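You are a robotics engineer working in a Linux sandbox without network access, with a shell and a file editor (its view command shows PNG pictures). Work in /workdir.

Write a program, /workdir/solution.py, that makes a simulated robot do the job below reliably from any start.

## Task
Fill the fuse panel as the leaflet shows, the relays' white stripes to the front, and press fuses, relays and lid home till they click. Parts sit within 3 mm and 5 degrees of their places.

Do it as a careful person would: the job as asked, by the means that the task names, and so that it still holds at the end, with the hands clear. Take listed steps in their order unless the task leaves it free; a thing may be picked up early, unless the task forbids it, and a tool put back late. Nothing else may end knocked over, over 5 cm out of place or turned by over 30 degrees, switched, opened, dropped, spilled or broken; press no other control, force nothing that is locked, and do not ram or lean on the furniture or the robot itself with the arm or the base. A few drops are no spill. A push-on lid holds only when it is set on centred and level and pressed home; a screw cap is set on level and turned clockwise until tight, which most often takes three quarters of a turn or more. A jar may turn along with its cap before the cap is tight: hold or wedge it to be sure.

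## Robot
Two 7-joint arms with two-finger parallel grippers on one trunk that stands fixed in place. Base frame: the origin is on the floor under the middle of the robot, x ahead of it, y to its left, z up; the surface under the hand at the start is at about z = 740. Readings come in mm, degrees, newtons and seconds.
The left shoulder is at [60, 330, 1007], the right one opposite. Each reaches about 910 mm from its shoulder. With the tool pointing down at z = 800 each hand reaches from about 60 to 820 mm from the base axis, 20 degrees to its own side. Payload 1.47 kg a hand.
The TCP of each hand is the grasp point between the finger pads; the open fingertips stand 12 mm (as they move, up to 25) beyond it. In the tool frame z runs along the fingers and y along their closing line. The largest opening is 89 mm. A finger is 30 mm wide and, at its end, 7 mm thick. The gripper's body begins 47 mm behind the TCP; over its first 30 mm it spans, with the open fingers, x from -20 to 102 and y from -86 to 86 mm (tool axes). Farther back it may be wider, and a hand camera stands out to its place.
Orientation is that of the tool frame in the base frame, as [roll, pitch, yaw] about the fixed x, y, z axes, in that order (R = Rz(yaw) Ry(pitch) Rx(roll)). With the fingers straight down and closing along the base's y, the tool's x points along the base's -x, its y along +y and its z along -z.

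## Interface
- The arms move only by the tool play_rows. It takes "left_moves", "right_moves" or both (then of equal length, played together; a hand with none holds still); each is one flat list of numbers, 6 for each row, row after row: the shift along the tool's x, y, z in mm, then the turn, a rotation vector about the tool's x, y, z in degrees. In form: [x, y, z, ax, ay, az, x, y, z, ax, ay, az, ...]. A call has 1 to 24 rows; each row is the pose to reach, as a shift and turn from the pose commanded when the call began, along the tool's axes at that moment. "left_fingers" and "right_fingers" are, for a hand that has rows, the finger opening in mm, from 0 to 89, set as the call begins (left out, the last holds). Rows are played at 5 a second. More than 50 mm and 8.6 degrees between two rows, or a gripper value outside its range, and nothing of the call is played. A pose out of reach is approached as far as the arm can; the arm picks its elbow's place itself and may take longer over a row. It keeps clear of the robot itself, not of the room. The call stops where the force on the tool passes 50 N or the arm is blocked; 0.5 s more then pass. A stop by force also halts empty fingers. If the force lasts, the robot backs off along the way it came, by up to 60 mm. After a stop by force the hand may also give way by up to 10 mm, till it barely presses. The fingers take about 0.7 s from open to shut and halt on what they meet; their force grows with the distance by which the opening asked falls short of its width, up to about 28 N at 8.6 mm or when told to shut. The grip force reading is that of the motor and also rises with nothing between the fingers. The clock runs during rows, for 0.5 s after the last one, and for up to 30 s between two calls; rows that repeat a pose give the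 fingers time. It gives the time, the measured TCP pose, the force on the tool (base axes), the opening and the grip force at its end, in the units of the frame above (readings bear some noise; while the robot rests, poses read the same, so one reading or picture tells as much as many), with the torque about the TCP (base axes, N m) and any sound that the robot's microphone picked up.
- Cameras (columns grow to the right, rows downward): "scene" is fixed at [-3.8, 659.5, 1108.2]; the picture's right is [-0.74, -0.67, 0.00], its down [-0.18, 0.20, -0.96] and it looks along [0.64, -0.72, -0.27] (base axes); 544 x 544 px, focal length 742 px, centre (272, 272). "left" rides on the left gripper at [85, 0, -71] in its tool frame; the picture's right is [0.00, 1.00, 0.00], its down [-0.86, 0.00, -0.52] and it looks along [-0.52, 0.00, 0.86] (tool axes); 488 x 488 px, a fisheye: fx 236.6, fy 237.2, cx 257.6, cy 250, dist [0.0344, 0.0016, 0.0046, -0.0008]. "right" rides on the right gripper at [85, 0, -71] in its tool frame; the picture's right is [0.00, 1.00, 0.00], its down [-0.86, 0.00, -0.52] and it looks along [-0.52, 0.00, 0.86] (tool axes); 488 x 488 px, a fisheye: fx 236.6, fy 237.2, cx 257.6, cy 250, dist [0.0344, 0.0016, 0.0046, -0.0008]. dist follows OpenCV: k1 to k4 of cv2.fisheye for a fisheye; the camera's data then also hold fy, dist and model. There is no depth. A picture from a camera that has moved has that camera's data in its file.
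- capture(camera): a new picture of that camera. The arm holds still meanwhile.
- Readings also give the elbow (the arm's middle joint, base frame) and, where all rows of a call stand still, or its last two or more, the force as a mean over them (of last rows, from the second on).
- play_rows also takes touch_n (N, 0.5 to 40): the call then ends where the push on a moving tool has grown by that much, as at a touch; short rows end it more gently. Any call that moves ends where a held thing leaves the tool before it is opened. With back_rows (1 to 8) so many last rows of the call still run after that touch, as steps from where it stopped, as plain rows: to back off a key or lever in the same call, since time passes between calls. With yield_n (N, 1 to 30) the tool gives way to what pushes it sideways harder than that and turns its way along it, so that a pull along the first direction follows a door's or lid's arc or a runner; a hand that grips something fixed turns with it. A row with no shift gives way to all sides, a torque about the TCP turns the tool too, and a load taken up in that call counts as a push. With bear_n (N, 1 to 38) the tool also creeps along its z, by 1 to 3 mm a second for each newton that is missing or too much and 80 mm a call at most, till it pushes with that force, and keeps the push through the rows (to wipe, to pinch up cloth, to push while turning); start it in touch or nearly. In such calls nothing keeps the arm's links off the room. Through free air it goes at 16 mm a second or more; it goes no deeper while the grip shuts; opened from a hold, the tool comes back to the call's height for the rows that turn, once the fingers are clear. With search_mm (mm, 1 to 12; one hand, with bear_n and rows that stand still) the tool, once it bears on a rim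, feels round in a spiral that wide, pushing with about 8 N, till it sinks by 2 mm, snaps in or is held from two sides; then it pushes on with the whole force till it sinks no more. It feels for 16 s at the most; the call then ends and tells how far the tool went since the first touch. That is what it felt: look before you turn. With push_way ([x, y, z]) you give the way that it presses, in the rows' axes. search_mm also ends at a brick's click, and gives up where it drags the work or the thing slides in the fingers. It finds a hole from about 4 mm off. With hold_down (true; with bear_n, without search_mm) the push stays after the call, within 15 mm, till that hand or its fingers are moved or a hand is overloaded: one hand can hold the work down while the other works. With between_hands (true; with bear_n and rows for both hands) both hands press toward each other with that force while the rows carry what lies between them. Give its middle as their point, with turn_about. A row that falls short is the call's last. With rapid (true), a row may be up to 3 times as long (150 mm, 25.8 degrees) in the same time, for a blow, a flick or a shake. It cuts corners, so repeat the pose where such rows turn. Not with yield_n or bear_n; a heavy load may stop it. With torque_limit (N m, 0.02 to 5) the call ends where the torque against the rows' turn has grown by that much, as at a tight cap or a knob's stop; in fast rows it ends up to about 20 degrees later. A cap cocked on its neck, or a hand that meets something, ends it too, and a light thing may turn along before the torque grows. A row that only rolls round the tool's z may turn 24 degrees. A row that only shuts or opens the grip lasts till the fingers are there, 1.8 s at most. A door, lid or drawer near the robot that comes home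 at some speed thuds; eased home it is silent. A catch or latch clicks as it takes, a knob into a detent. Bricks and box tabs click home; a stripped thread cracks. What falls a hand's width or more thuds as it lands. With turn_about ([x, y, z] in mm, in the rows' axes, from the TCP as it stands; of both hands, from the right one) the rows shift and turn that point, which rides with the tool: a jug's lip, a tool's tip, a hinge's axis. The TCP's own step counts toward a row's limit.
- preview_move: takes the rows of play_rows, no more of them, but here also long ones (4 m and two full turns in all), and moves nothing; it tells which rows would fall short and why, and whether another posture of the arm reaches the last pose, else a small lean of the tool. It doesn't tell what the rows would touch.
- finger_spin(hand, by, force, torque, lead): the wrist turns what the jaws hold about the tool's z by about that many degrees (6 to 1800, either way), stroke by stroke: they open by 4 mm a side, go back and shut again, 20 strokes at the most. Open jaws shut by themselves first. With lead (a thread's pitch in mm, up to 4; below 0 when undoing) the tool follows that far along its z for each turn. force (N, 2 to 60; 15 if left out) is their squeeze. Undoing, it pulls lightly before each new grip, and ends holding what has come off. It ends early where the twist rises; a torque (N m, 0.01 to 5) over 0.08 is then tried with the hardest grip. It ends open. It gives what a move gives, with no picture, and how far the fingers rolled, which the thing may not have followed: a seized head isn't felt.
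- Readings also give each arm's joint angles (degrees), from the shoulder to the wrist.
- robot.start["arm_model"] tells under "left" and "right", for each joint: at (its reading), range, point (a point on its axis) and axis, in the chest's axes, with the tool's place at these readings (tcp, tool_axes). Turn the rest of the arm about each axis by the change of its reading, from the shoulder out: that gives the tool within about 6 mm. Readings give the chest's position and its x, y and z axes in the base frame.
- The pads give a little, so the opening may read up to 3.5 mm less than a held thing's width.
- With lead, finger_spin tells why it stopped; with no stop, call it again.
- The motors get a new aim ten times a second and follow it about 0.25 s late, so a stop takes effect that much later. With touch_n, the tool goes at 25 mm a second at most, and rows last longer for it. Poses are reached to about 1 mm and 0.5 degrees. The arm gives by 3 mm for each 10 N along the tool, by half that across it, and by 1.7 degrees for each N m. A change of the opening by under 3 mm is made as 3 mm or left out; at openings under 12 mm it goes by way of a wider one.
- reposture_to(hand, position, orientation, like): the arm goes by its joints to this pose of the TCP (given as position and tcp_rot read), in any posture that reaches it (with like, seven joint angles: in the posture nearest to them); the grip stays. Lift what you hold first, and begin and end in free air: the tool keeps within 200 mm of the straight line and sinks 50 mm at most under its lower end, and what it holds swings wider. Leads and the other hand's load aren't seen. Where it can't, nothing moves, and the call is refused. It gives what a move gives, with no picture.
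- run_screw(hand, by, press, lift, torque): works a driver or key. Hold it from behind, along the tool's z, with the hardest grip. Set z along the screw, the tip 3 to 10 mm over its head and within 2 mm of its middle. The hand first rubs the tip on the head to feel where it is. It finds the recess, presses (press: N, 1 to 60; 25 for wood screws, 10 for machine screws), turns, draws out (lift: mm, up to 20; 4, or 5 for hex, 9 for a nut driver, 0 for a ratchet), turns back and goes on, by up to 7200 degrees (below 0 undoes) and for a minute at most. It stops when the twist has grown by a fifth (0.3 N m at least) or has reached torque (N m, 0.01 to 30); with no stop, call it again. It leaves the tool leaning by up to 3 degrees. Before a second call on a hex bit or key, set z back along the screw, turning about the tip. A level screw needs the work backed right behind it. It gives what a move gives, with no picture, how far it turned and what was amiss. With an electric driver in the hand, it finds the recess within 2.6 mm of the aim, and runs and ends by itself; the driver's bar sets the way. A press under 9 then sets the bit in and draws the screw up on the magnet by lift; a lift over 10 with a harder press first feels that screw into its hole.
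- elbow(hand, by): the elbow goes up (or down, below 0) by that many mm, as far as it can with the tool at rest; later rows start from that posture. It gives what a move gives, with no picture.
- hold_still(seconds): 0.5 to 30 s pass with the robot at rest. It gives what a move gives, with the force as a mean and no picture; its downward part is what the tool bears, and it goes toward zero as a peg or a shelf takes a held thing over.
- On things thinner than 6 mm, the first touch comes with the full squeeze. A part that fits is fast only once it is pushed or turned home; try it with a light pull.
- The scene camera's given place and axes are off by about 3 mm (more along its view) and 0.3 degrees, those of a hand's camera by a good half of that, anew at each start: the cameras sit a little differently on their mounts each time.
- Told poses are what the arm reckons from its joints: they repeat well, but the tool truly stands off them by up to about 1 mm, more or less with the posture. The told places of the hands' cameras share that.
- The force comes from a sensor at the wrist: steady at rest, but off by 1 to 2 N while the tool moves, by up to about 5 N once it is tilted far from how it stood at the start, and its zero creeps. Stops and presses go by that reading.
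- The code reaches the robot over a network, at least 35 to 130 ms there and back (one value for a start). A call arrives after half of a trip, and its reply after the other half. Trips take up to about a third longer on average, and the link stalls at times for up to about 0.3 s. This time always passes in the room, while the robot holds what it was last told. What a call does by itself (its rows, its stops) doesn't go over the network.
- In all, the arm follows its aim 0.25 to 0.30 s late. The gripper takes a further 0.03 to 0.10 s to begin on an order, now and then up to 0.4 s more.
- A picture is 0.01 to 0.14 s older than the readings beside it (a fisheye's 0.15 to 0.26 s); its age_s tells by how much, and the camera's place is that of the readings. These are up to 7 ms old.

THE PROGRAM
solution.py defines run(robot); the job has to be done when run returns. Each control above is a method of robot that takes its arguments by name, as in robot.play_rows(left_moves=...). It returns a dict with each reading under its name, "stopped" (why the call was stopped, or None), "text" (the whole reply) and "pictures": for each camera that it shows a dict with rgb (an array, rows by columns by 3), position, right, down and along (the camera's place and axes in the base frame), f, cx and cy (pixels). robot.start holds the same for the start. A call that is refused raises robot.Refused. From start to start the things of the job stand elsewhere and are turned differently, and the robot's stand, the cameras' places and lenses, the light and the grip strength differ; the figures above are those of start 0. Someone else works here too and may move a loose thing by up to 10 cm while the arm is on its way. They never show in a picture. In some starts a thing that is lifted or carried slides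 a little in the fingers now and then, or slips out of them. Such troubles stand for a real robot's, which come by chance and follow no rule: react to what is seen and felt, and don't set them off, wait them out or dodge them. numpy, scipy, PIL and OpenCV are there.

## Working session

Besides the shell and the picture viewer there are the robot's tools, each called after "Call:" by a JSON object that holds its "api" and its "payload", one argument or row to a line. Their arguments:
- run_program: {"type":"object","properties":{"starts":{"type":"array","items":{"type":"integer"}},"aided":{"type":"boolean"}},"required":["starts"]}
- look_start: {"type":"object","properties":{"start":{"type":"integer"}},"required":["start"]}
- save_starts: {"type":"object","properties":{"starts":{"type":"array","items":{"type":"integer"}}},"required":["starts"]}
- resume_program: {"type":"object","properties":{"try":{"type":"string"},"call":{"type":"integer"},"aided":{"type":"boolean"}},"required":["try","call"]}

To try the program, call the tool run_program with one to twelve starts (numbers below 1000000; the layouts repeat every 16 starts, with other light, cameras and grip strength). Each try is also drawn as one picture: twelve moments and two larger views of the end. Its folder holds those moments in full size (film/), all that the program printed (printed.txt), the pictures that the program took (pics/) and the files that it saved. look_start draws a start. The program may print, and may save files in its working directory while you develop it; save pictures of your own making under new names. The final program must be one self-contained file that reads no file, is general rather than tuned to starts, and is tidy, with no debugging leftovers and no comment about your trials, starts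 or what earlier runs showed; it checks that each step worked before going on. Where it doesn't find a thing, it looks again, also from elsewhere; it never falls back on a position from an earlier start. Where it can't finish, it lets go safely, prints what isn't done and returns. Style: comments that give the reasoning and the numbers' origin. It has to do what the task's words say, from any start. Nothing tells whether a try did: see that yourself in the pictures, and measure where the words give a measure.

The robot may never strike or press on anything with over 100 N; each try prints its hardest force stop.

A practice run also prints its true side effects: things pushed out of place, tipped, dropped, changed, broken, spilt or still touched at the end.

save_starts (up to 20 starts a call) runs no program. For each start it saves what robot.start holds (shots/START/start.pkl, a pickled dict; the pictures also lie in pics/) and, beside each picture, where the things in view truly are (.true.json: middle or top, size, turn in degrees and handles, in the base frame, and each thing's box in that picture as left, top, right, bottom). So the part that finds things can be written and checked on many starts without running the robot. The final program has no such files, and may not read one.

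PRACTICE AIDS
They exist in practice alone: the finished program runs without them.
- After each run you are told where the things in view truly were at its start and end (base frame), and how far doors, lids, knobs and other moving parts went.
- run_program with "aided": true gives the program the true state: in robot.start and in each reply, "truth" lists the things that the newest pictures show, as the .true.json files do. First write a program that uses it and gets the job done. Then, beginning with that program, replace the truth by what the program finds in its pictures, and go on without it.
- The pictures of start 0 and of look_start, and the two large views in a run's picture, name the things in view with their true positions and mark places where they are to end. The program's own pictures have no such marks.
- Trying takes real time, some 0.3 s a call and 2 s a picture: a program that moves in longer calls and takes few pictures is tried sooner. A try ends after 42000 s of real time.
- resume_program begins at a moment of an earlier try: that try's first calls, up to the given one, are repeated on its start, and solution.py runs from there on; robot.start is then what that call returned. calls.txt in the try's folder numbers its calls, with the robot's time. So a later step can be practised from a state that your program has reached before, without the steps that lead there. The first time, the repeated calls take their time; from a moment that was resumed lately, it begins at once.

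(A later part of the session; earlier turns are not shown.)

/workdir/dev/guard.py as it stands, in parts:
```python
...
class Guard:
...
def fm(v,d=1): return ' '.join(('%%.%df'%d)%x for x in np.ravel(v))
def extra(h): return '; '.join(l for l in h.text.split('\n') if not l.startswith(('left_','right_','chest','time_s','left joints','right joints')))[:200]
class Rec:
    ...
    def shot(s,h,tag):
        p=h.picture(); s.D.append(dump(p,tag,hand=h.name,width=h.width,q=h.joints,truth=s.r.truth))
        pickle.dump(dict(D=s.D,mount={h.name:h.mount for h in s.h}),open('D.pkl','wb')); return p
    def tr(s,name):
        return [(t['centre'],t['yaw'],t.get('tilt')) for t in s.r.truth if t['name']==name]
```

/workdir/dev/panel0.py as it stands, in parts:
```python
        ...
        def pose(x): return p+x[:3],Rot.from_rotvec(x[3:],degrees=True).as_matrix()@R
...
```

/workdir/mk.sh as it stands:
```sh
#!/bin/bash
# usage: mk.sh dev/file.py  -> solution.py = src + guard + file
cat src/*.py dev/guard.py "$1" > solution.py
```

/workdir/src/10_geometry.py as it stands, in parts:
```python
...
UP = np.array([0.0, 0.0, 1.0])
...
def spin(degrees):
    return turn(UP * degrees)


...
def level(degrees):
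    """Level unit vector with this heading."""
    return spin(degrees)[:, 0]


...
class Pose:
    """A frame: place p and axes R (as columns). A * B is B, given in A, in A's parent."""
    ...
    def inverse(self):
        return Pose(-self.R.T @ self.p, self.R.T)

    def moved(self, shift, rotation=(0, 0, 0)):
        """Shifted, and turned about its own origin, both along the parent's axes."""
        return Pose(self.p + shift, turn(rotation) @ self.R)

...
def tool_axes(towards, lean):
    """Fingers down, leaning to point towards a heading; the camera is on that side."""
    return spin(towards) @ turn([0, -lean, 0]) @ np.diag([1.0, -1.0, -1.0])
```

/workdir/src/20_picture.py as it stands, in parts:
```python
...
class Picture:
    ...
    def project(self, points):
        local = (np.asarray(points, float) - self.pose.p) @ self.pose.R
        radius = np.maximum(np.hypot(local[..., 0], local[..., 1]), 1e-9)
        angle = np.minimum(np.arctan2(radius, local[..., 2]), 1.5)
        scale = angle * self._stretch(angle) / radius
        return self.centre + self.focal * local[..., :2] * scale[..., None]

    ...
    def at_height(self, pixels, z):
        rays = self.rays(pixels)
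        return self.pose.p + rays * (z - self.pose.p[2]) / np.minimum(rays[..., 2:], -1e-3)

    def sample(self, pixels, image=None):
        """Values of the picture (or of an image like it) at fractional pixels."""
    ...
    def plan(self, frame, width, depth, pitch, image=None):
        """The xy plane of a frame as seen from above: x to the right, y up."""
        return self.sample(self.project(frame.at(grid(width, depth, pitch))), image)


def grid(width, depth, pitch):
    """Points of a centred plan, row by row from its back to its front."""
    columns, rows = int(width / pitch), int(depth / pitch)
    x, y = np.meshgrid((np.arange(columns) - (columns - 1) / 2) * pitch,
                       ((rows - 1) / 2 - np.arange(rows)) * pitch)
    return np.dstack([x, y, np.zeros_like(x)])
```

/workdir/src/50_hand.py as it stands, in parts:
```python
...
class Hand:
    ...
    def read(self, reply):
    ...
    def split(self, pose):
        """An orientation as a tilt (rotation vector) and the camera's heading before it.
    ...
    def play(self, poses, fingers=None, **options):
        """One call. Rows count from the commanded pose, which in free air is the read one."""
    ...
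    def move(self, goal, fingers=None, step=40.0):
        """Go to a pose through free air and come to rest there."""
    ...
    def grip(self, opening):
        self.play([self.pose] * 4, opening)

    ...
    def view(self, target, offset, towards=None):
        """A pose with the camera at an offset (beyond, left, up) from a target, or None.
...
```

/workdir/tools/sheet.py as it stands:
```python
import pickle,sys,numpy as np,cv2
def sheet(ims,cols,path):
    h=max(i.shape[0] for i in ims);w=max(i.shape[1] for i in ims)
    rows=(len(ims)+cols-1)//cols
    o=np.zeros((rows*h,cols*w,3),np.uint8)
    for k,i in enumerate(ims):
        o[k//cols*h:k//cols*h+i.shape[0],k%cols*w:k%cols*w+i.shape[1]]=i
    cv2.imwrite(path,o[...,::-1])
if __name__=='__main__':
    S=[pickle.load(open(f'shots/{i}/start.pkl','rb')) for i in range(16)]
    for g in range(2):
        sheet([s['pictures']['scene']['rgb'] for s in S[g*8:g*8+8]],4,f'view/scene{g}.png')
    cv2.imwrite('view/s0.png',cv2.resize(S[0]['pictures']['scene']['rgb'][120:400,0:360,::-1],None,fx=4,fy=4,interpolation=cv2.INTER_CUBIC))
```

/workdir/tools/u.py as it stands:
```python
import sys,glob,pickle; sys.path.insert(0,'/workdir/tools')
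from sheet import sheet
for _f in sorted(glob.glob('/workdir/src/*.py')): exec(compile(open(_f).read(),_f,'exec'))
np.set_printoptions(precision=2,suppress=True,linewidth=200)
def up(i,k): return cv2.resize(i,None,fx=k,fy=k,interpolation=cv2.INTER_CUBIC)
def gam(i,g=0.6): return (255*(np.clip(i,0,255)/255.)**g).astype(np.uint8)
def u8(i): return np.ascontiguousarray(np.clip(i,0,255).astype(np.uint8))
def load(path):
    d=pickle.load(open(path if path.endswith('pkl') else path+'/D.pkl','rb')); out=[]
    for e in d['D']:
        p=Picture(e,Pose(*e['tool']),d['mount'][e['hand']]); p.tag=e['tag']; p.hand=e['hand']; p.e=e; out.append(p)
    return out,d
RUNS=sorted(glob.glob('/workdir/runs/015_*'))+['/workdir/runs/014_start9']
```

Call:
{"api": "resume_program", "payload": {
  "try": "runs/022_start0",
  "call": 91,
  "aided": true
}}

```text
start 0: the program crashed; ended at 118 s after 13 calls; force stops 0; side effects: none; picture: runs/024_start0/film.png
truly, at the start (base frame, mm): grey relay middle [468.0, -312.0, 759.0], turned -98.0 degrees; black relay middle [576.0, -398.0, 754.0], turned 116.0 degrees; green relay middle [446.0, -157.0, 759.0], turned -120.0 degrees; green maxi fuse middle [696.0, 168.0, 764.0], turned -122.0 degrees; blue maxi fuse middle [728.0, 219.0, 764.0], turned -122.0 degrees; red blade fuse middle [567.0, 234.0, 757.0], turned -82.0 degrees; orange blade fuse middle [529.0, 182.0, 757.0], turned -82.0 degrees; yellow blade fuse middle [579.0, 143.0, 757.0], turned -82.0 degrees; blue blade fuse middle [517.0, 273.0, 757.0], turned -82.0 degrees; blue blade fuse middle [573.0, 188.0, 757.0], turned -82.0 degrees; white blade fuse middle [536.0, 137.0, 757.0], turned -82.0 degrees; red blade fuse middle [523.0, 228.0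, 757.0], turned -82.0 degrees; yellow blade fuse middle [560.0, 279.0, 757.0], turned -82.0 degrees; panel lid middle [714.0, -313.0, 772.0], turned -92.0 degrees; long fuse holder middle [548.0, 208.0, 747.0], turned -82.0 degrees; short fuse holder middle [712.0, 194.0, 750.0], turned -122.0 degrees
truly, at the end (base frame, mm): grey relay middle [670.0, 36.0, 785.0], turned -90.0 degrees; black relay middle [462.0, -420.0, 759.0], turned 89.0 degrees; green relay middle [446.0, -157.0, 759.0], turned -120.0 degrees; green maxi fuse middle [556.0, 2.0, 744.0], turned -109.0 degrees; blue maxi fuse middle [728.0, 219.0, 764.0], turned -122.0 degrees; red blade fuse middle [567.0, 234.0, 757.0], turned -82.0 degrees; orange blade fuse middle [529.0, 182.0, 757.0], turned -82.0 degrees; yellow blade fuse middle [579.0, 143.0, 757.0], turned -82.0 degrees; blue blade fuse middle [517.0, 273.0, 757.0], turned -82.0 degrees; blue blade fuse middle [573.0, 188.0, 757.0], turned -82.0 degrees; white blade fuse middle [536.0, 137.0, 757.0], turned -82.0 degrees; red blade fuse middle [523.0, 228.0, 757.0], turned -82.0 degrees; yellow blade fuse middle [560.0, 279.0, 757.0], turned -82.0 degrees; panel lid middle [714.0, -313.0, 772.0], turned -92.0 degrees; long fuse holder middle [548.0, 208.0, 747.0], turned -82.0 degrees; short fuse holder middle [712.0, 194.0, 750.0], turned -122.0 degrees
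pre 694.8 169.6 826.4 q 25 39 -14 90 17 44 -29 w 41.5 F 0.0 0.3 -0.3  [([696.0, 168.0, 764.0], -122.0, 0)]
at 694.3 169.1 790.4 q 25 42 -14 90 19 40 -31 w 41.5 F 0.3 0.2 -0.1  [([696.0, 168.0, 764.0], -122.0, 0)]
up 694.9 168.7 866.0 q 26 36 -16 88 16 48 -29 w 29.3 F 0.0 0.2 -0.5  [([696.0, 168.0, 839.0], -122.0, 0)]
bare 519.1 39.9 880.1 q 46 14 -14 119 5 38 -4 w 29.3 F 0.1 0.3 -0.4  [([520.0, 39.0, 853.0], -122.0, 0)]
Traceback (most recent call last):
  File "solution.py", line 419, in run
    L.move(P0.moved(UP*70)); L.move(P0.moved(UP*18)); L.move(P0.moved(UP*18)); say('low',n)
    ~~~~~~^^^^^^^^^^^^^^^^^
  File "solution.py", line 326, in move
    raise Trouble(f"the {self.name} hand was stopped: {self.stopped}")
<run_path>.Trouble: the left hand was stopped: stopped in row 3 (left hand): the held thing left the tool; the commanded pose is now the measured one
```

```bash
cd /workdir; python3 -c "
exec(open('tools/u.py').read())
P,d=load('runs/024_start0')
ims=[up(gam(p.rgb,.7)[220:330,200:320],3.5) for p in P]
for r in ('007','010','012'):
  Q=pickle.load(open(f'runs/{r}_start0/P.pkl','rb')); print(r,[q[0] for q in Q])
Q=pickle.load(open(f'runs/010_start0/P.pkl','rb'))
ims+=[up(gam(q[5]['rgb'],.7)[220:330,200:320],3.5) for q in Q[-4:]]
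sheet(ims,4,'view/a.png')
"
```

```text
007 ['panel', 'panel', 'panel', 'panel', 'above', 'above2', 'at', 'gripped', 'lifted', 'over', 'over2', 'in', 'in', 'in']
010 ['at', 'lifted', 'over2', 'end', 'end']
012 ['a', 'b', 'b', 'c1', 'c3', 'c6', 'c10', 'c15', 'home', 'home']
```

View /workdir/view/a.png

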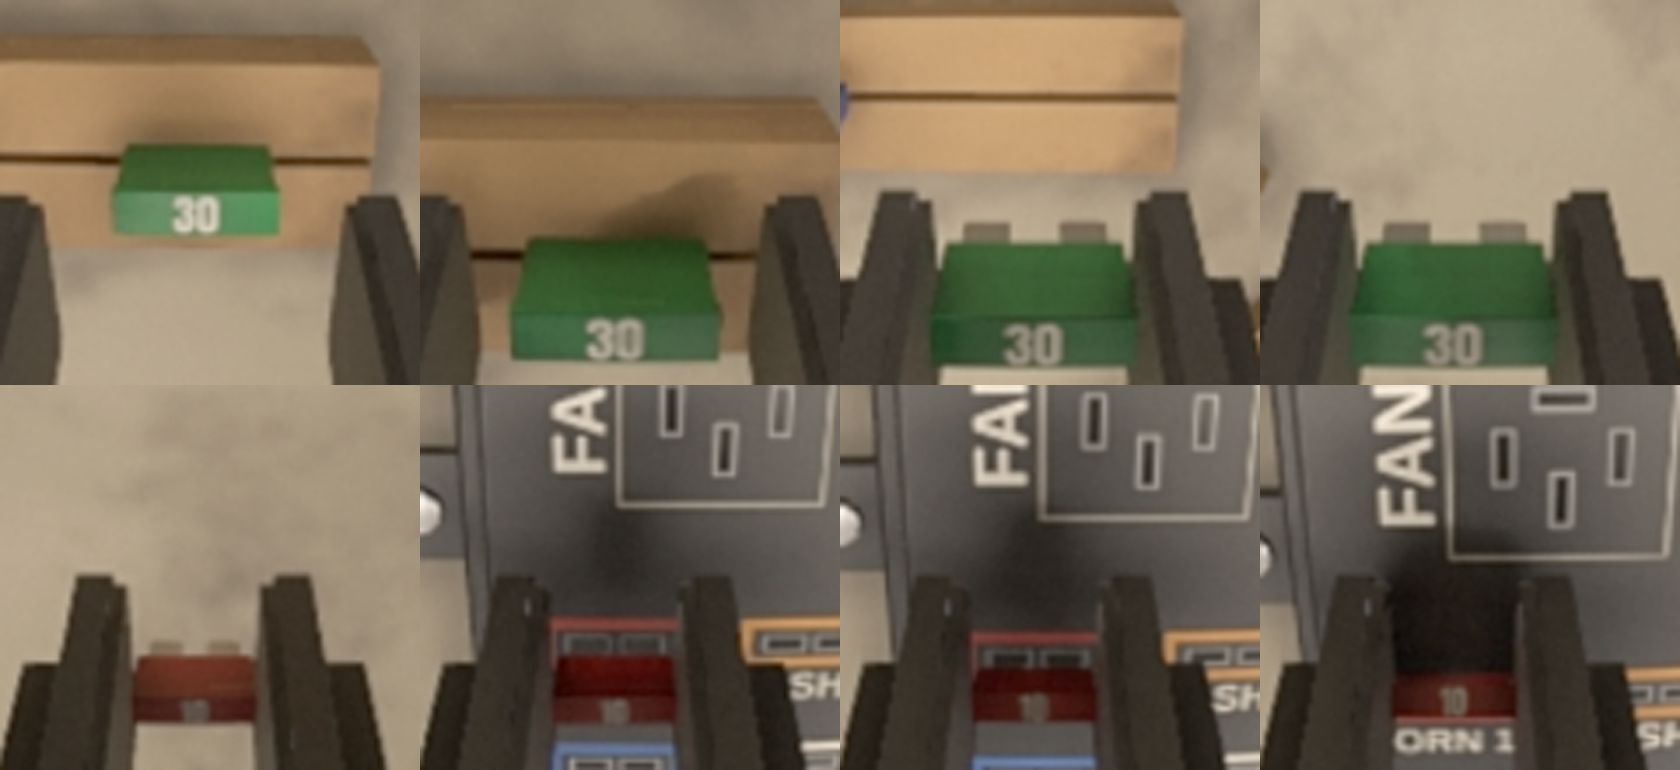

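```bash
cd /workdir; tail -14 runs/024_start0/calls.txt | tr '\n' ';'; cat > dev/e9.py <<'EOF'
def run(robot):
    robot=Guard(robot,300,400)
    L=Hand(robot,'left'); rec=Rec(robot,L); L.mount=np.array([-0.66,1.07,3.07,0.01,-0.21,0])
    def say(t,n): rec.shot(L,t); print(t,fm(L.pose.p),'q',fm(L.joints,0),'w',L.width,'F',fm(L.force),extra(L),rec.tr(n))
    panel=Pose([639.04,-30.94,776],spin(-90.06))
    for n,c,lean,v in (('blue maxi fuse',[728,219.2],42,-38.5),):
        L.move(L.pose.moved(UP*20),42)
        part=Pose([*c,760],spin(-122)); A=tool_axes(90,lean)
        s=np.sin(np.radians(lean)); co=np.cos(np.radians(lean))
        tip=np.array([0,15*co-(12 if lean<20 else 7),4+15*s])
        G=Pose(tip-24.7*A[:,2],A)
        L.move((part*G).moved(UP*90),42);L.move((part*G).moved(UP*35)); say('pre',n); L.move(part*G); say('at',n); L.grip(0); G=part.inverse()*L.pose; G.p[0]=0
        L.move(L.pose.moved(UP*25),step=10); L.move(L.pose.moved(UP*50)); say('up',n)
        L.move(Pose([520,40,880],L.pose.R)); say('bare',n)
        home=panel*Pose([75,v,0]); P0=home*G
        L.move(P0.moved(UP*70)); L.move(P0.moved(UP*18)); L.move(P0.moved(UP*18)); say('low',n)
        F0=L.force.copy(); c=np.zeros(3)
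        for k in range(30):
            F=L.force-F0; d=np.array([.25*F[0],.3*F[1],-2.5]); c+=d
            L.play([L.pose.moved(d)]); print(fm(L.pose.p-P0.p),'F',fm(L.force-F0),extra(L))
            if L.force[2]-F0[2]>38 or 'heard' in L.text: break
            if L.force[2]-F0[2]>9 and L.pose.p[2]-P0.p[2]>11.5: break
        say('end',n)
        if 'heard' not in L.text: return
        for k in range(6):
            F=L.force-F0
            if F[2]<3: break
            L.play([L.pose.moved([.25*F[0]+.2*F[2]*.6,.3*F[1]-.1*F[2]*.6,F[2]*.6])]); print('un',fm(L.force-F0))
        L.grip(42); L.move(L.pose.moved(UP*70))
    L.move(L.view(np.array([556,2,744.]),np.array([0,0,150.])),0); say('lying','green maxi fuse')
EOF
./mk.sh dev/e9.py
```

```text
91 100.2 s play_rows;92 103.9 s play_rows;93 107.3 s play_rows;94 109.2 s play_rows;95 109.3 s capture;96 110.2 s play_rows;97 110.3 s capture;98 112.3 s play_rows;99 113.7 s play_rows;100 114.8 s play_rows;101 114.9 s capture;102 116.9 s play_rows;103 116.9 s capture;104 118.1 s play_rows;
```

Call:
{"api": "resume_program", "payload": {
  "try": "runs/024_start0",
  "call": 104,
  "aided": true
}}

```text
start 0: the program ran to its end; ended at 153 s after 35 calls; force stops 0; side effects: none; picture: runs/025_start0/film.png
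truly, at the start (base frame, mm): grey relay middle [468.0, -312.0, 759.0], turned -98.0 degrees; black relay middle [576.0, -398.0, 754.0], turned 116.0 degrees; green relay middle [446.0, -157.0, 759.0], turned -120.0 degrees; green maxi fuse middle [696.0, 168.0, 764.0], turned -122.0 degrees; blue maxi fuse middle [728.0, 219.0, 764.0], turned -122.0 degrees; red blade fuse middle [567.0, 234.0, 757.0], turned -82.0 degrees; orange blade fuse middle [529.0, 182.0, 757.0], turned -82.0 degrees; yellow blade fuse middle [579.0, 143.0, 757.0], turned -82.0 degrees; blue blade fuse middle [517.0, 273.0, 757.0], turned -82.0 degrees; blue blade fuse middle [573.0, 188.0, 757.0], turned -82.0 degrees; white blade fuse middle [536.0, 137.0, 757.0], turned -82.0 degrees; red blade fuse middle [523.0, 228.0, 757.0], turned -82.0 degrees; yellow blade fuse middle [560.0, 279.0, 757.0], turned -82.0 degrees; panel lid middle [714.0, -313.0, 772.0], turned -92.0 degrees; long fuse holder middle [548.0, 208.0, 747.0], turned -82.0 degrees; short fuse holder middle [712.0, 194.0, 750.0], turned -122.0 degrees
truly, at the end (base frame, mm): grey relay middle [670.0, 36.0, 785.0], turned -90.0 degrees; black relay middle [462.0, -420.0, 759.0], turned 89.0 degrees; green relay middle [446.0, -157.0, 759.0], turned -120.0 degrees; green maxi fuse middle [645.0, -112.0, 780.0], turned -89.0 degrees; blue maxi fuse middle [601.0, -105.0, 781.0], turned -90.0 degrees; red blade fuse middle [567.0, 234.0, 757.0], turned -82.0 degrees; orange blade fuse middle [529.0, 182.0, 757.0], turned -82.0 degrees; yellow blade fuse middle [579.0, 143.0, 757.0], turned -82.0 degrees; blue blade fuse middle [517.0, 273.0, 757.0], turned -82.0 degrees; blue blade fuse middle [573.0, 188.0, 757.0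], turned -82.0 degrees; white blade fuse middle [536.0, 137.0, 757.0], turned -82.0 degrees; red blade fuse middle [523.0, 228.0, 757.0], turned -82.0 degrees; yellow blade fuse middle [560.0, 279.0, 757.0], turned -82.0 degrees; panel lid middle [714.0, -313.0, 772.0], turned -92.0 degrees; long fuse holder middle [548.0, 208.0, 747.0], turned -82.0 degrees; short fuse holder middle [712.0, 194.0, 750.0], turned -122.0 degrees
pre 718.4 225.6 828.6 q -18 37 32 109 51 0 -80 w 42.0 F 0.1 0.6 -0.3  [([728.0, 219.0, 764.0], -122.0, 0)]
at 717.0 225.7 792.5 q -22 45 38 108 51 -5 -85 w 42.0 F 0.2 0.5 -0.2  [([728.0, 219.0, 764.0], -122.0, 0)]
up 716.9 225.6 867.2 q -14 31 26 110 51 6 -76 w 29.3 F 0.2 0.4 -0.4  [([728.0, 218.0, 838.0], -122.0, 0)]
bare 520.8 39.8 880.4 q -17 24 65 134 68 -27 -71 w 29.3 F 0.3 0.5 -0.3  [([532.0, 33.0, 851.0], -122.0, 0)]
low 587.7 -105.8 827.0 q 37 69 42 55 92 -63 -88 w 29.3 F 0.3 0.6 -0.1  [([601.0, -106.0, 797.0], -91.0, 0)]
0.1 -0.2 16.4 F -0.2 0.1 -0.1 
0.3 -0.1 13.7 F -0.2 0.1 0.2 
0.2 0.5 12.6 F -0.7 1.3 2.1 
0.2 0.7 11.2 F -1.2 1.6 4.6 
0.4 0.7 10.5 F -1.2 1.2 6.1 
0.2 1.1 8.2 F 0.2 0.2 5.4 
0.1 1.1 7.7 F -1.2 1.0 9.2 
-0.1 0.9 7.3 F -2.3 1.6 11.9 
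-0.3 1.1 6.8 F -1.4 0.9 14.1 
-0.5 1.4 6.2 F -2.3 1.2 16.9 
-0.7 1.5 5.7 F -0.5 0.9 19.0 
-0.5 1.4 1.6 F 0.1 -0.8 16.7 heard: snap
end 587.3 -104.5 810.3 q 36 69 41 59 89 -61 -82 w 29.3 F 0.4 -0.2 16.6 heard: snap [([601.0, -105.0, 781.0], -90.0, 1)]
un 1.0 -0.2 4.0
un 1.7 -1.2 2.2
lying 513.0 30.8 795.9 q -5 50 61 104 106 -45 -122 w 0.0 F 0.1 0.5 -0.2  [([645.0, -112.0, 780.0], -89.0, 90)]
```

```bash
cd /workdir
tail -3 runs/025_start0/calls.txt; cat > dev/e10.py <<'EOF'
def run(robot):
    robot=Guard(robot,300,400)
    L=Hand(robot,'left'); rec=Rec(robot,L); L.mount=np.array([-0.66,1.07,3.07,0.01,-0.21,0])
    def say(t): print(t,robot.last['time_s'],fm(L.pose.p),'q',fm(L.joints,0),'elb',robot.last['left_elbow'],extra(L))
    L.move(Pose([520,30,930],tool_axes(0,10))); say('moved')
    L.read(robot.elbow(hand='left',by=300)); say('elbow')
    eul=lambda P: [float(a) for a in Rotation.from_matrix(P.R).as_euler('xyz',degrees=True)]
    _,cam,out=L.split(L.pose)
    L.read(robot.reposture_to(hand='left',position=list(map(float,L.pose.p)),orientation=eul(L.pose),like=[-out,20,0,110,0,45,cam-out])); say('repost')
    for p in ([700,200,850],[480,300,830],[650,-100,830]):
        L.move(Pose(p,tool_axes(-20,30))); say('m')
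        L.read(robot.elbow(hand='left',by=300)); say('elbow')
    L.move(L.view(np.array([645,-112,780.]),np.array([0,0,150.])),0); rec.shot(L,'lying')
EOF
./mk.sh dev/e10.py
```

```text
137 150.9 s play_rows
138 152.9 s play_rows
139 152.9 s capture
```

Call:
{"api": "resume_program", "payload": {
  "try": "runs/025_start0",
  "call": 138,
  "aided": true
}}

```text
start 0: the program ran to its end; ended at 174 s after 11 calls; force stops 0; side effects: none; picture: runs/026_start0/film.png
truly, at the start (base frame, mm): grey relay middle [468.0, -312.0, 759.0], turned -98.0 degrees; black relay middle [576.0, -398.0, 754.0], turned 116.0 degrees; green relay middle [446.0, -157.0, 759.0], turned -120.0 degrees; green maxi fuse middle [696.0, 168.0, 764.0], turned -122.0 degrees; blue maxi fuse middle [728.0, 219.0, 764.0], turned -122.0 degrees; red blade fuse middle [567.0, 234.0, 757.0], turned -82.0 degrees; orange blade fuse middle [529.0, 182.0, 757.0], turned -82.0 degrees; yellow blade fuse middle [579.0, 143.0, 757.0], turned -82.0 degrees; blue blade fuse middle [517.0, 273.0, 757.0], turned -82.0 degrees; blue blade fuse middle [573.0, 188.0, 757.0], turned -82.0 degrees; white blade fuse middle [536.0, 137.0, 757.0], turned -82.0 degrees; red blade fuse middle [523.0, 228.0, 757.0], turned -82.0 degrees; yellow blade fuse middle [560.0, 279.0, 757.0], turned -82.0 degrees; panel lid middle [714.0, -313.0, 772.0], turned -92.0 degrees; long fuse holder middle [548.0, 208.0, 747.0], turned -82.0 degrees; short fuse holder middle [712.0, 194.0, 750.0], turned -122.0 degrees
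truly, at the end (base frame, mm): grey relay middle [670.0, 36.0, 785.0], turned -90.0 degrees; black relay middle [462.0, -420.0, 759.0], turned 89.0 degrees; green relay middle [446.0, -157.0, 759.0], turned -120.0 degrees; green maxi fuse middle [645.0, -112.0, 780.0], turned -89.0 degrees; blue maxi fuse middle [601.0, -105.0, 781.0], turned -90.0 degrees; red blade fuse middle [567.0, 234.0, 757.0], turned -82.0 degrees; orange blade fuse middle [529.0, 182.0, 757.0], turned -82.0 degrees; yellow blade fuse middle [579.0, 143.0, 757.0], turned -82.0 degrees; blue blade fuse middle [517.0, 273.0, 757.0], turned -82.0 degrees; blue blade fuse middle [573.0, 188.0, 757.0], turned -82.0 degrees; white blade fuse middle [536.0, 137.0, 757.0], turned -82.0 degrees; red blade fuse middle [523.0, 228.0, 757.0], turned -82.0 degrees; yellow blade fuse middle [560.0, 279.0, 757.0], turned -82.0 degrees; panel lid middle [714.0, -313.0, 772.0], turned -92.0 degrees; leaflet middle [908.0, -37.0, 873.0], turned -92.0 degrees; long fuse holder middle [548.0, 208.0, 747.0], turned -82.0 degrees
moved 154.8 520.7 30.0 929.9 q 10 55 62 64 125 -80 -116 elb [302.0, 241.9, 1156.1] 
elbow 156.3 520.8 29.5 930.1 q 27 44 20 60 159 -71 -134 elb [266.0, 205.0, 1181.9] left hand out of reach, approached as far as the arm can: row 1
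repost 162.4 520.5 29.6 930.7 q 40 11 -6 112 -6 49 38 elb [147.0, 263.0, 1284.0] 
m 164.6 700.2 201.4 850.0 q 6 28 5 112 11 11 -19 elb [243.8, 304.0, 1239.1] 
elbow 165.4 700.4 200.7 850.0 q 7 29 5 111 11 11 -19 elb [243.8, 304.0, 1239.1] left hand out of reach, approached as far as the arm can: row 1
m 167.7 479.1 300.3 829.9 q -70 -9 81 151 88 12 -91 elb [96.1, 277.0, 1298.0] 
elbow 168.5 479.8 300.0 830.2 q -70 -9 81 151 88 12 -91 elb [96.1, 277.0, 1298.0] left hand out of reach, approached as far as the arm can: row 1
m 171.6 649.4 -100.3 830.9 q 58 47 -25 88 18 20 10 elb [209.0, 132.0, 1171.9] 
elbow 172.6 650.4 -99.5 830.8 q 53 46 -20 89 8 20 16 elb [220.0, 145.1, 1177.0] left hand out of reach, approached as far as the arm can: row 1
```

```bash
cd /workdir; python3 -c "
exec(open('tools/u.py').read())
P,d=load('runs/026_start0')
p=P[0]; pl=p.plan(Pose([640,-70,780],spin(-90)),200,140,.25)
sheet([up(gam(p.rgb,.8)[50:330,100:420],2),gam(pl,.8)],2,'view/a.png')
"; tail -2 runs/026_start0/calls.txt
```

```text
148 174.2 s play_rows
149 174.2 s capture
```

View /workdir/view/a.png

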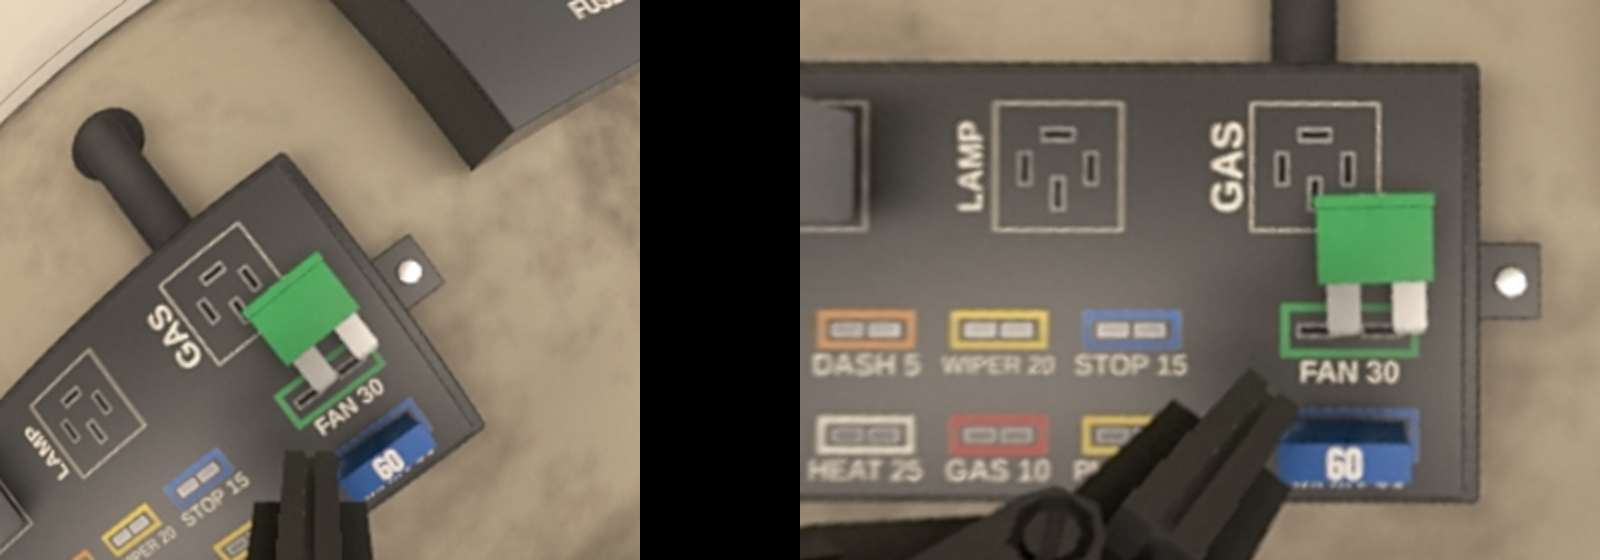

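```bash
cd /workdir; cat > dev/e11.py <<'EOF'
def run(robot):
    robot=Guard(robot,300,400)
    L=Hand(robot,'left'); R=Hand(robot,'right'); rec=Rec(robot,R); R.mount=np.array([0.12,-0.11,-0.98,0.06,-0.09,-0.03])
    def say(t): rec.shot(R,t); print(t,fm(R.pose.p),'q',fm(R.joints,0),'w',R.width,'F',fm(R.force),extra(R),rec.tr('green maxi fuse'))
    L.move(L.pose.moved(UP*80)); L.move(Pose([450,380,980],tool_axes(0,10)))
    P=np.array([-11,0,20.9]); Ln=33
    def at(p,lean): A=tool_axes(0,lean); return Pose(np.array(p,float)-A@P,A)
    g=at([660,-112.5,780.45],0); R.move(g.moved(UP*80),40); R.move(g.moved(UP*5))
    R.play([R.pose.moved(-UP*k) for k in (2,4,6,8)],touch_n=3); say('touch'); R.play([R.pose.moved(UP*.7)]*2); R.grip(0); say('grip')
    R.move(R.pose.moved(UP*70)); say('up')
    w=684; y=36; s,c=np.sin(np.radians(40)),np.cos(np.radians(40))
    a=np.array([w+Ln*s+4,y,804+Ln*c-5]); b=np.array([w+2,y,804+Ln*c-5+.15*Ln]); e=np.array([w-.5*Ln-3,y,804+Ln*.866])
    R.move(at(a+[0,0,30],50)); R.move(at(a,50)); say('start')
    for p in [a+(b-a)*k/4 for k in (1,2,3,4)]+[b+(e-b)*k/4 for k in (1,2,3,4)]:
        R.play([at(p,50)]*2); say('')
    R.move(at(e+[0,0,30],50)); R.move(at([520,-100,860],20)); say('done')
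EOF
./mk.sh dev/e11.py
```

```text
(no output)
```

Call:
{"api": "resume_program", "payload": {
  "try": "runs/026_start0",
  "call": 148,
  "aided": true
}}

```text
start 0: the program ran to its end; ended at 204 s after 33 calls; force stops 0; side effects: fb maxi is still touched; picture: runs/027_start0/film.png
truly, at the start (base frame, mm): grey relay middle [468.0, -312.0, 759.0], turned -98.0 degrees; black relay middle [576.0, -398.0, 754.0], turned 116.0 degrees; green relay middle [446.0, -157.0, 759.0], turned -120.0 degrees; green maxi fuse middle [696.0, 168.0, 764.0], turned -122.0 degrees; blue maxi fuse middle [728.0, 219.0, 764.0], turned -122.0 degrees; red blade fuse middle [567.0, 234.0, 757.0], turned -82.0 degrees; orange blade fuse middle [529.0, 182.0, 757.0], turned -82.0 degrees; yellow blade fuse middle [579.0, 143.0, 757.0], turned -82.0 degrees; blue blade fuse middle [517.0, 273.0, 757.0], turned -82.0 degrees; blue blade fuse middle [573.0, 188.0, 757.0], turned -82.0 degrees; white blade fuse middle [536.0, 137.0, 757.0], turned -82.0 degrees; red blade fuse middle [523.0, 228.0, 757.0], turned -82.0 degrees; yellow blade fuse middle [560.0, 279.0, 757.0], turned -82.0 degrees; panel lid middle [714.0, -313.0, 772.0], turned -92.0 degrees; long fuse holder middle [548.0, 208.0, 747.0], turned -82.0 degrees; short fuse holder middle [712.0, 194.0, 750.0], turned -122.0 degrees
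truly, at the end (base frame, mm): grey relay middle [669.0, 36.0, 785.0], turned -90.0 degrees; black relay middle [462.0, -420.0, 759.0], turned 89.0 degrees; green relay middle [446.0, -157.0, 759.0], turned -120.0 degrees; green maxi fuse middle [519.0, -99.0, 845.0], turned -90.0 degrees; blue maxi fuse middle [601.0, -105.0, 781.0], turned -90.0 degrees; red blade fuse middle [567.0, 234.0, 757.0], turned -82.0 degrees; orange blade fuse middle [529.0, 182.0, 757.0], turned -82.0 degrees; yellow blade fuse middle [579.0, 143.0, 757.0], turned -82.0 degrees; blue blade fuse middle [517.0, 273.0, 757.0], turned -82.0 degrees; blue blade fuse middle [573.0, 188.0, 757.0], turned -82.0 degrees; white blade fuse middle [536.0, 137.0, 757.0], turned -82.0 degrees; red blade fuse middle [523.0, 228.0, 757.0], turned -82.0 degrees; yellow blade fuse middle [560.0, 279.0, 757.0], turned -82.0 degrees; panel lid middle [714.0, -313.0, 772.0], turned -92.0 degrees; long fuse holder middle [548.0, 208.0, 747.0], turned -82.0 degrees; short fuse holder middle [712.0, 194.0, 750.0], turned -122.0 degrees
touch 671.0 -112.8 799.1 q 18 46 2 79 -2 56 21 w 40.0 F 0.5 -0.1 0.4 stopped in row 4 (right hand): the force on the tool changed by as much as was asked; the commanded pose now lies on the row's line, as far along as the tool got [([645.0, -112.0, 780.0], -89.0, 90)]
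grip 671.2 -113.0 800.1 q 18 46 2 79 -2 56 21 w 29.3 F 0.2 0.0 0.6  [([644.0, -112.0, 780.0], -90.0, 90)]
up 670.8 -112.8 870.1 q 18 40 2 75 -2 64 20 w 29.3 F 0.1 -0.1 0.1  [([644.0, -113.0, 850.0], -90.0, 90)]
start 700.0 36.2 845.7 q 62 50 -39 93 -38 6 82 w 29.3 F 0.4 -0.3 0.6  [([699.0, 36.0, 813.0], -90.0, 40)]
 695.1 35.2 846.9 q 64 50 -41 95 -39 5 83 w 29.3 F 2.1 -0.6 0.3  [([694.0, 35.0, 814.0], -90.0, 39)]
 691.3 35.7 849.9 q 65 49 -42 96 -39 5 84 w 29.3 F 5.9 -0.6 0.8  [([692.0, 36.0, 816.0], -90.0, 32)]
 682.0 36.7 850.2 q 65 48 -42 98 -39 5 83 w 29.3 F 4.4 -0.4 1.7  [([687.0, 37.0, 815.0], -90.0, 13)]
 677.5 36.3 851.0 q 67 48 -44 99 -40 4 84 w 29.3 F 5.0 0.2 0.8  [([685.0, 37.0, 815.0], -90.0, 5)]
 671.3 35.8 851.1 q 68 47 -44 100 -40 5 84 w 29.3 F 5.6 1.0 0.7  [([682.0, 36.0, 815.0], -90.0, 7)]
 666.5 35.1 853.3 q 70 47 -46 101 -40 4 86 w 29.3 F 5.3 -0.4 0.8  [([680.0, 36.0, 817.0], -89.0, 16)]
 660.0 36.7 854.5 q 71 46 -46 102 -40 4 86 w 29.3 F 3.6 -0.4 1.8  [([676.0, 37.0, 820.0], -89.0, 26)]
 654.1 36.9 854.1 q 72 46 -46 103 -41 4 86 w 29.3 F 1.2 0.3 3.0  [([670.0, 37.0, 819.0], -89.0, 28)]
done 523.1 -99.8 883.2 q 50 6 -22 132 -16 26 42 w 29.3 F 0.0 -0.3 0.5  [([519.0, -99.0, 845.0], -90.0, 2)]
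```

```bash
cd /workdir
cat > tools/col.py <<'EOF'
exec(open('tools/u.py').read())
def table(p):
    px=p.project(Pose([560,0,740]).at(grid(900,400,10)*[1,1,1])@spin(0).T)
    pts=Pose([580,0,740],spin(-90)).at(grid(1200,440,10)).reshape(-1,3); px=p.project(pts)
    ok=(np.hypot(px[:,0]-257,px[:,1]-250)<230)&(px[:,1]<270)
    return np.median(p.sample(px[ok]),0)
ims=[]
for r in [RUNS[i] for i in (0,2,6,10)]:
    P,d=load(r)
    for p in (P[1],[q for q in P if 'orange' in q.tag][0]):
        t=table(p); I=cv2.GaussianBlur(p.rgb,(0,0),.8)
        l=np.log((I+6)/(t+6)); a=l[...,0]-l[...,1]; b=l[...,2]-l[...,1]
        print(r[-7:],t)
        ims.append(u8(np.dstack([128+300*a,128+60*l.mean(2),128+300*b]))[40:340,40:460])
sheet(ims,4,'view/a.png')
EOF
python3 tools/col.py
```

```text
_start0 [140.12 115.94  88.2 ]
_start0 [156.19 128.44  98.29]
start10 [136.3  114.95  90.18]
start10 [159.34 124.81  94.61]
_start2 [163.22 130.76  99.89]
_start2 [148.84 121.46  84.79]
_start9 [117.33 103.43  83.18]
_start9 [134.14 110.97  85.7 ]
```

View /workdir/view/a.png

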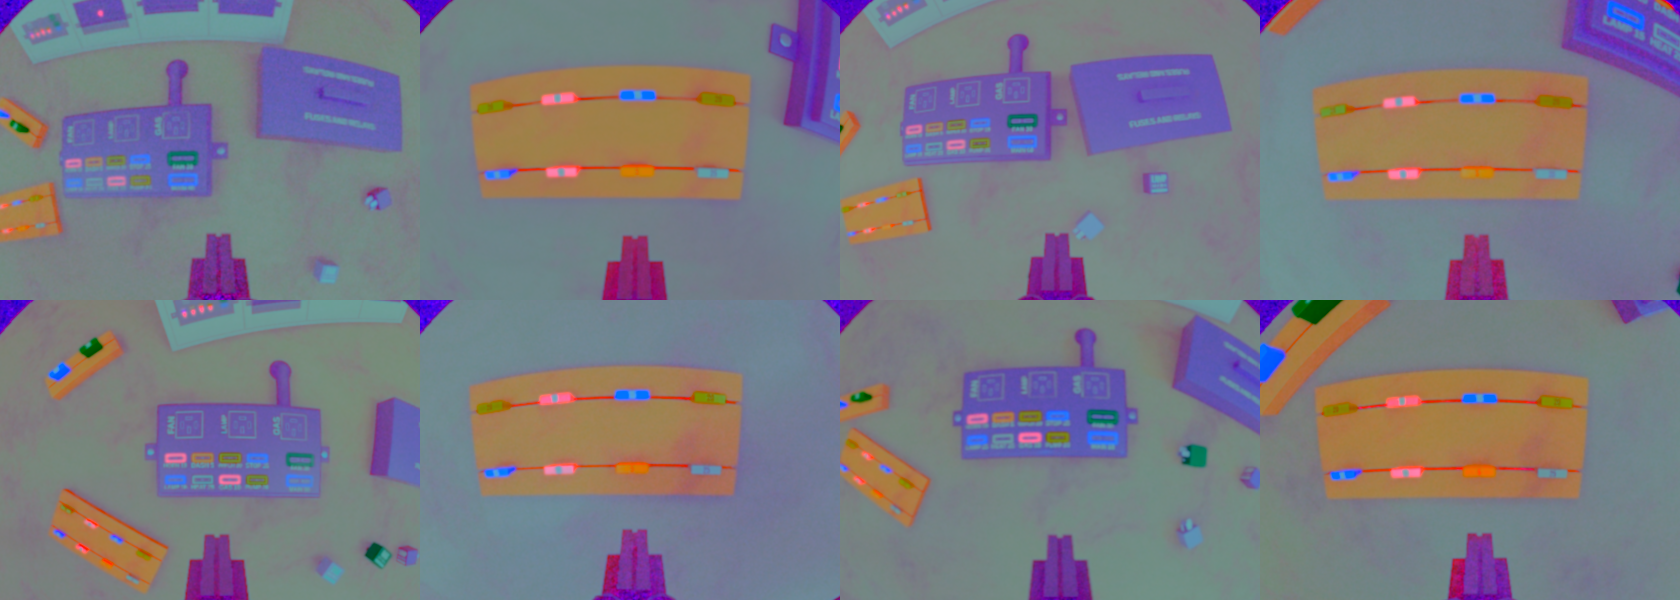

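```bash
cd /workdir; cat > tools/col.py <<'EOF'
exec(open('tools/u.py').read())
import collections
def table(p):
    pts=Pose([580,0,740],spin(-90)).at(grid(1200,440,10)).reshape(-1,3); px=p.project(pts)
    ok=(np.hypot(px[:,0]-257,px[:,1]-250)<230)&(px[:,1]<270)
    return np.median(p.sample(px[ok]),0),px[ok]
C=collections.defaultdict(list)
for r in RUNS:
    P,d=load(r); T={}
    for t in d['T']: T.setdefault((t['name'],round(t['centre'][1]/300) if 0 else tuple(t['centre'])),t)
    for p in P:
        t,px=table(p); I=cv2.GaussianBlur(p.rgb,(0,0),.6)
        l=np.log((I+6)/(t+6)); F=np.dstack([l[...,0]-l[...,1],l[...,2]-l[...,1],l[...,1]]).astype(np.float32)
        def add(k,X,n):
            X=np.array(X,float); v=p.pose.p-X; dist=np.linalg.norm(v,axis=1); u=p.project(X)
            ok=(dist<260)&((v@n)/dist>.35)&(np.hypot(u[:,0]-257,u[:,1]-250)<200)&(u[:,1]<255)
            if ok.any(): C[k]+=list(p.sample(u[ok],F))
        for q in T.values():
            n=q['name']; w,dd,h=q['size']
            if q.get('tilt',0)>5 and 'relay' in n: add(n+' lyingtop',[np.array(q['centre'])+[0,0,14]],UP); continue
            top=Pose(np.array(q['centre'])+[0,0,h/2],spin(q['yaw']))
            if 'relay' in n:
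                for a in (0,90,180,270): add(n+' side',top.at([level(a)*14-UP*13]),top.R@level(a))
            elif 'fuse' in n and 'holder' not in n:
                add(n+' top',top.at([[-w/3,0,0],[w/3,0,0]]),UP)
                for a in (90,270): add(n+' side',top.at([level(a)*dd/2-UP*h/3]),top.R@level(a))
            elif 'long' in n:
                add('wood top',top.at([[x,y,0] for x in (-70,-20,30,70) for y in (-34,0,34)]),UP)
                for a in (90,270): add('wood side',top.at([level(a)*dd/2-UP*h/2]),top.R@level(a))
            elif 'lid' in n: add('lid',top.at([[x,y,-19] for x in (-90,-70,70,90) for y in (-40,0,40)]),UP)
        if 'relay' in p.tag:
            X=p.at_height(px,740); c=np.array([q['centre'] for q in T.values() if 'relay' in q['name']])
            ok=(X[:,0]<520)&(X[:,0]>380)&(X[:,1]<-150)&(X[:,1]>-600)&(np.linalg.norm(X[:,None,:2]-c[:,:2],axis=2).min(1)>70)
            C['table']+=list(p.sample(px[ok],F))
for k in sorted(C):
    v=np.array(C[k]); q=(.5,50,99.5) if k=='table' else (7,50,93)
    print('%-24s %5d'%(k,len(v)),' | '.join(' '.join('%5.2f'%x for x in np.percentile(v[:,i],q)) for i in range(3)))
EOF
python3 tools/col.py
```

```text
black relay lyingtop        23 -0.09 -0.06 -0.04 |  0.14  0.15  0.18 | -0.70 -0.38 -0.23
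black relay side            15 -0.04 -0.01  0.02 | -0.01  0.06  0.12 | -1.28 -1.16 -0.92
blue blade fuse top         28 -0.65 -0.38 -0.23 |  0.50  0.67  0.76 | -0.32 -0.26  0.12
blue maxi fuse top          14 -0.70 -0.62 -0.17 |  0.39  0.73  0.76 | -0.23 -0.11  0.33
green maxi fuse top         19 -1.09 -1.02 -0.77 | -0.49 -0.44 -0.33 |  0.11  0.18  0.26
green relay lyingtop        25 -0.68 -0.49 -0.35 | -0.23 -0.13 -0.05 | -0.11  0.07  0.26
green relay side            17 -0.60 -0.51 -0.01 | -0.28 -0.24 -0.00 | -0.68 -0.47  0.11
grey relay lyingtop          6 -0.10 -0.08 -0.07 |  0.15  0.16  0.20 |  0.07  0.14  0.26
grey relay side             26 -0.09 -0.06 -0.03 |  0.06  0.11  0.16 | -0.57 -0.40 -0.09
lid                        120 -0.10 -0.06 -0.01 |  0.02  0.13  0.19 | -0.65 -0.50 -0.08
orange blade fuse top       14  0.22  0.27  0.37 | -0.96 -0.58 -0.36 | -0.13  0.04  0.17
red blade fuse top          28  0.28  0.52  0.98 |  0.03  0.14  0.16 | -0.69 -0.29  0.11
table                     5766 -0.02 -0.00  0.02 | -0.02  0.00  0.03 | -0.20  0.03  0.18
white blade fuse top        16 -0.12 -0.09 -0.06 |  0.10  0.13  0.16 |  0.27  0.40  0.54
wood top                    86  0.10  0.12  0.14 | -0.20 -0.17 -0.14 | -0.19 -0.04  0.06
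yellow blade fuse top       37 -0.04  0.00  0.03 | -1.14 -0.73 -0.29 |  0.28  0.39  0.56
```

```bash
cd /workdir; python3 -c "
exec(open('tools/u.py').read())
P,d=load('runs/017_start0'); ims=[]
ims.append(gam(P[1].plan(Pose([468,-312,778],spin(-98)),40,40,.1)))
P,d=load('runs/022_start0'); print([p.tag for p in P])
ims.append(gam(P[-1].plan(Pose([462,-420,778],spin(89)),40,40,.1)))
P,d=load('runs/019_start0')
ims.append(gam(P[2].plan(Pose([576,-398,768],spin(26)),40,40,.1)))
P,d=load('runs/026_start0')
ims.append(gam(P[0].plan(Pose([645,-112,784],spin(-89)),40,40,.1)))
for i in ims:
    for k in range(0,400,50): i[k,:8]=255; i[:8,k]=255; i[k,196:204]=(255,0,0); i[196:204,k]=(255,0,0)
sheet(ims,4,'view/a.png')
"
```

```text
['at', 'grip', 'turned', 'low', 'set', 'open', 'up']
```

View /workdir/view/a.png

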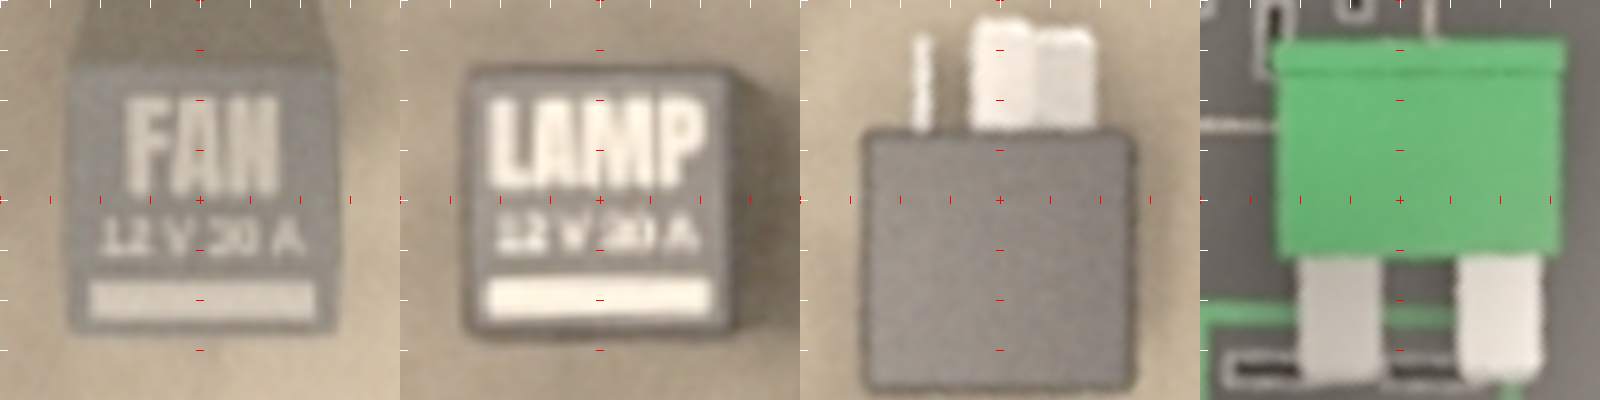

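```bash
cd /workdir; cat > tools/col2.py <<'EOF'
exec(open('tools/u.py').read())
for r in RUNS[:11:2]:
    P,d=load(r); out=''
    ref={}
    for p in P:
        I=np.log(cv2.GaussianBlur(p.rgb,(0,0),1)[60:270:4,110:400:4].reshape(-1,3)+6); F=np.c_[I[:,0]-I[:,1],I[:,2]-I[:,1],I[:,1]]
        c=ref.setdefault(p.hand,np.median(F,0)); ok=np.linalg.norm(F[:,:2]-c[:2],axis=1)<.07
        m=np.median(F[ok],0)-c
        out+='%s%d:%d,%d,%d '%(p.hand[0],ok.mean()*10,*(m*100))
    print(out)
EOF
python3 tools/col2.py
```

```text
r8:0,0,2 r5:0,0,-5 l7:0,0,2 l5:0,0,4 r4:0,-1,-2 r4:0,-1,-3 r4:0,0,-6 r5:0,0,-2 r9:0,0,2 r9:0,0,-3 r7:0,0,-7 r7:0,-1,-2 r9:0,0,-5 r9:0,0,0 r9:0,0,-4 r4:0,-1,0 l5:0,1,16 l3:0,0,1 l4:0,0,6 l4:0,0,4 l7:1,0,-5 l4:0,0,7 
r8:0,0,1 r6:0,0,0 l8:0,0,4 l6:0,0,-6 r5:0,-1,0 r5:0,-1,4 r4:0,-1,9 r5:0,0,9 r9:0,0,0 r5:0,0,1 r8:0,0,-1 r6:0,0,-5 r5:0,0,5 r7:0,0,-8 r9:0,0,4 r9:0,0,15 r4:0,-1,5 l5:0,0,-14 l4:0,0,-5 l4:0,0,-4 l5:0,0,-7 l8:0,0,-3 l4:0,0,5 
r8:0,0,2 r6:0,0,-10 l8:0,0,2 l6:0,0,-1 r5:0,-1,0 r5:0,-1,-2 r5:0,-1,-4 r5:0,0,0 r8:0,0,-10 r7:0,-2,-4 r9:0,0,-14 r9:0,0,-1 r9:0,0,-7 r9:0,0,-12 r9:0,0,-8 
r6:0,-1,6 r6:1,-1,4 l9:0,0,0 l7:0,0,0 r4:1,-2,0 r4:1,-2,-9 r4:1,-1,1 r5:1,-1,2 r9:0,0,6 r9:0,0,11 r9:0,0,4 r9:0,0,4 r8:0,0,0 r9:0,0,8 r4:0,-2,-4 l5:0,1,4 l4:0,0,2 l4:0,0,3 l4:0,0,1 l8:1,-1,-18 l4:0,0,3 
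r8:0,0,1 r6:0,0,-11 l7:0,0,2 l6:0,0,-3 r4:1,-2,-10 r4:3,-2,-8 r4:1,-2,-7 r5:0,-2,-2 r9:0,0,0 r6:2,-1,-8 r9:0,0,-5 r5:0,0,-15 r5:2,-1,-11 r8:0,0,-13 r6:1,0,-7 r6:2,-1,-16 r9:0,0,-14 
r7:0,0,3 r7:0,-1,-10 l8:0,0,2 l6:0,1,-7 r5:1,-2,-4 r5:2,-3,-7 r4:1,-1,-5 r5:1,-2,4 r9:0,0,3 r9:0,0,1 r8:0,0,-1 r6:0,0,-3 r9:0,0,-2 r6:0,0,0 r6:1,-1,0 r7:0,0,-7 r3:0,0,-6 l5:-1,2,0 l4:0,0,-10 l4:-1,2,-8 l4:0,2,-4 l8:0,1,-22 l4:0,1,-11 
```

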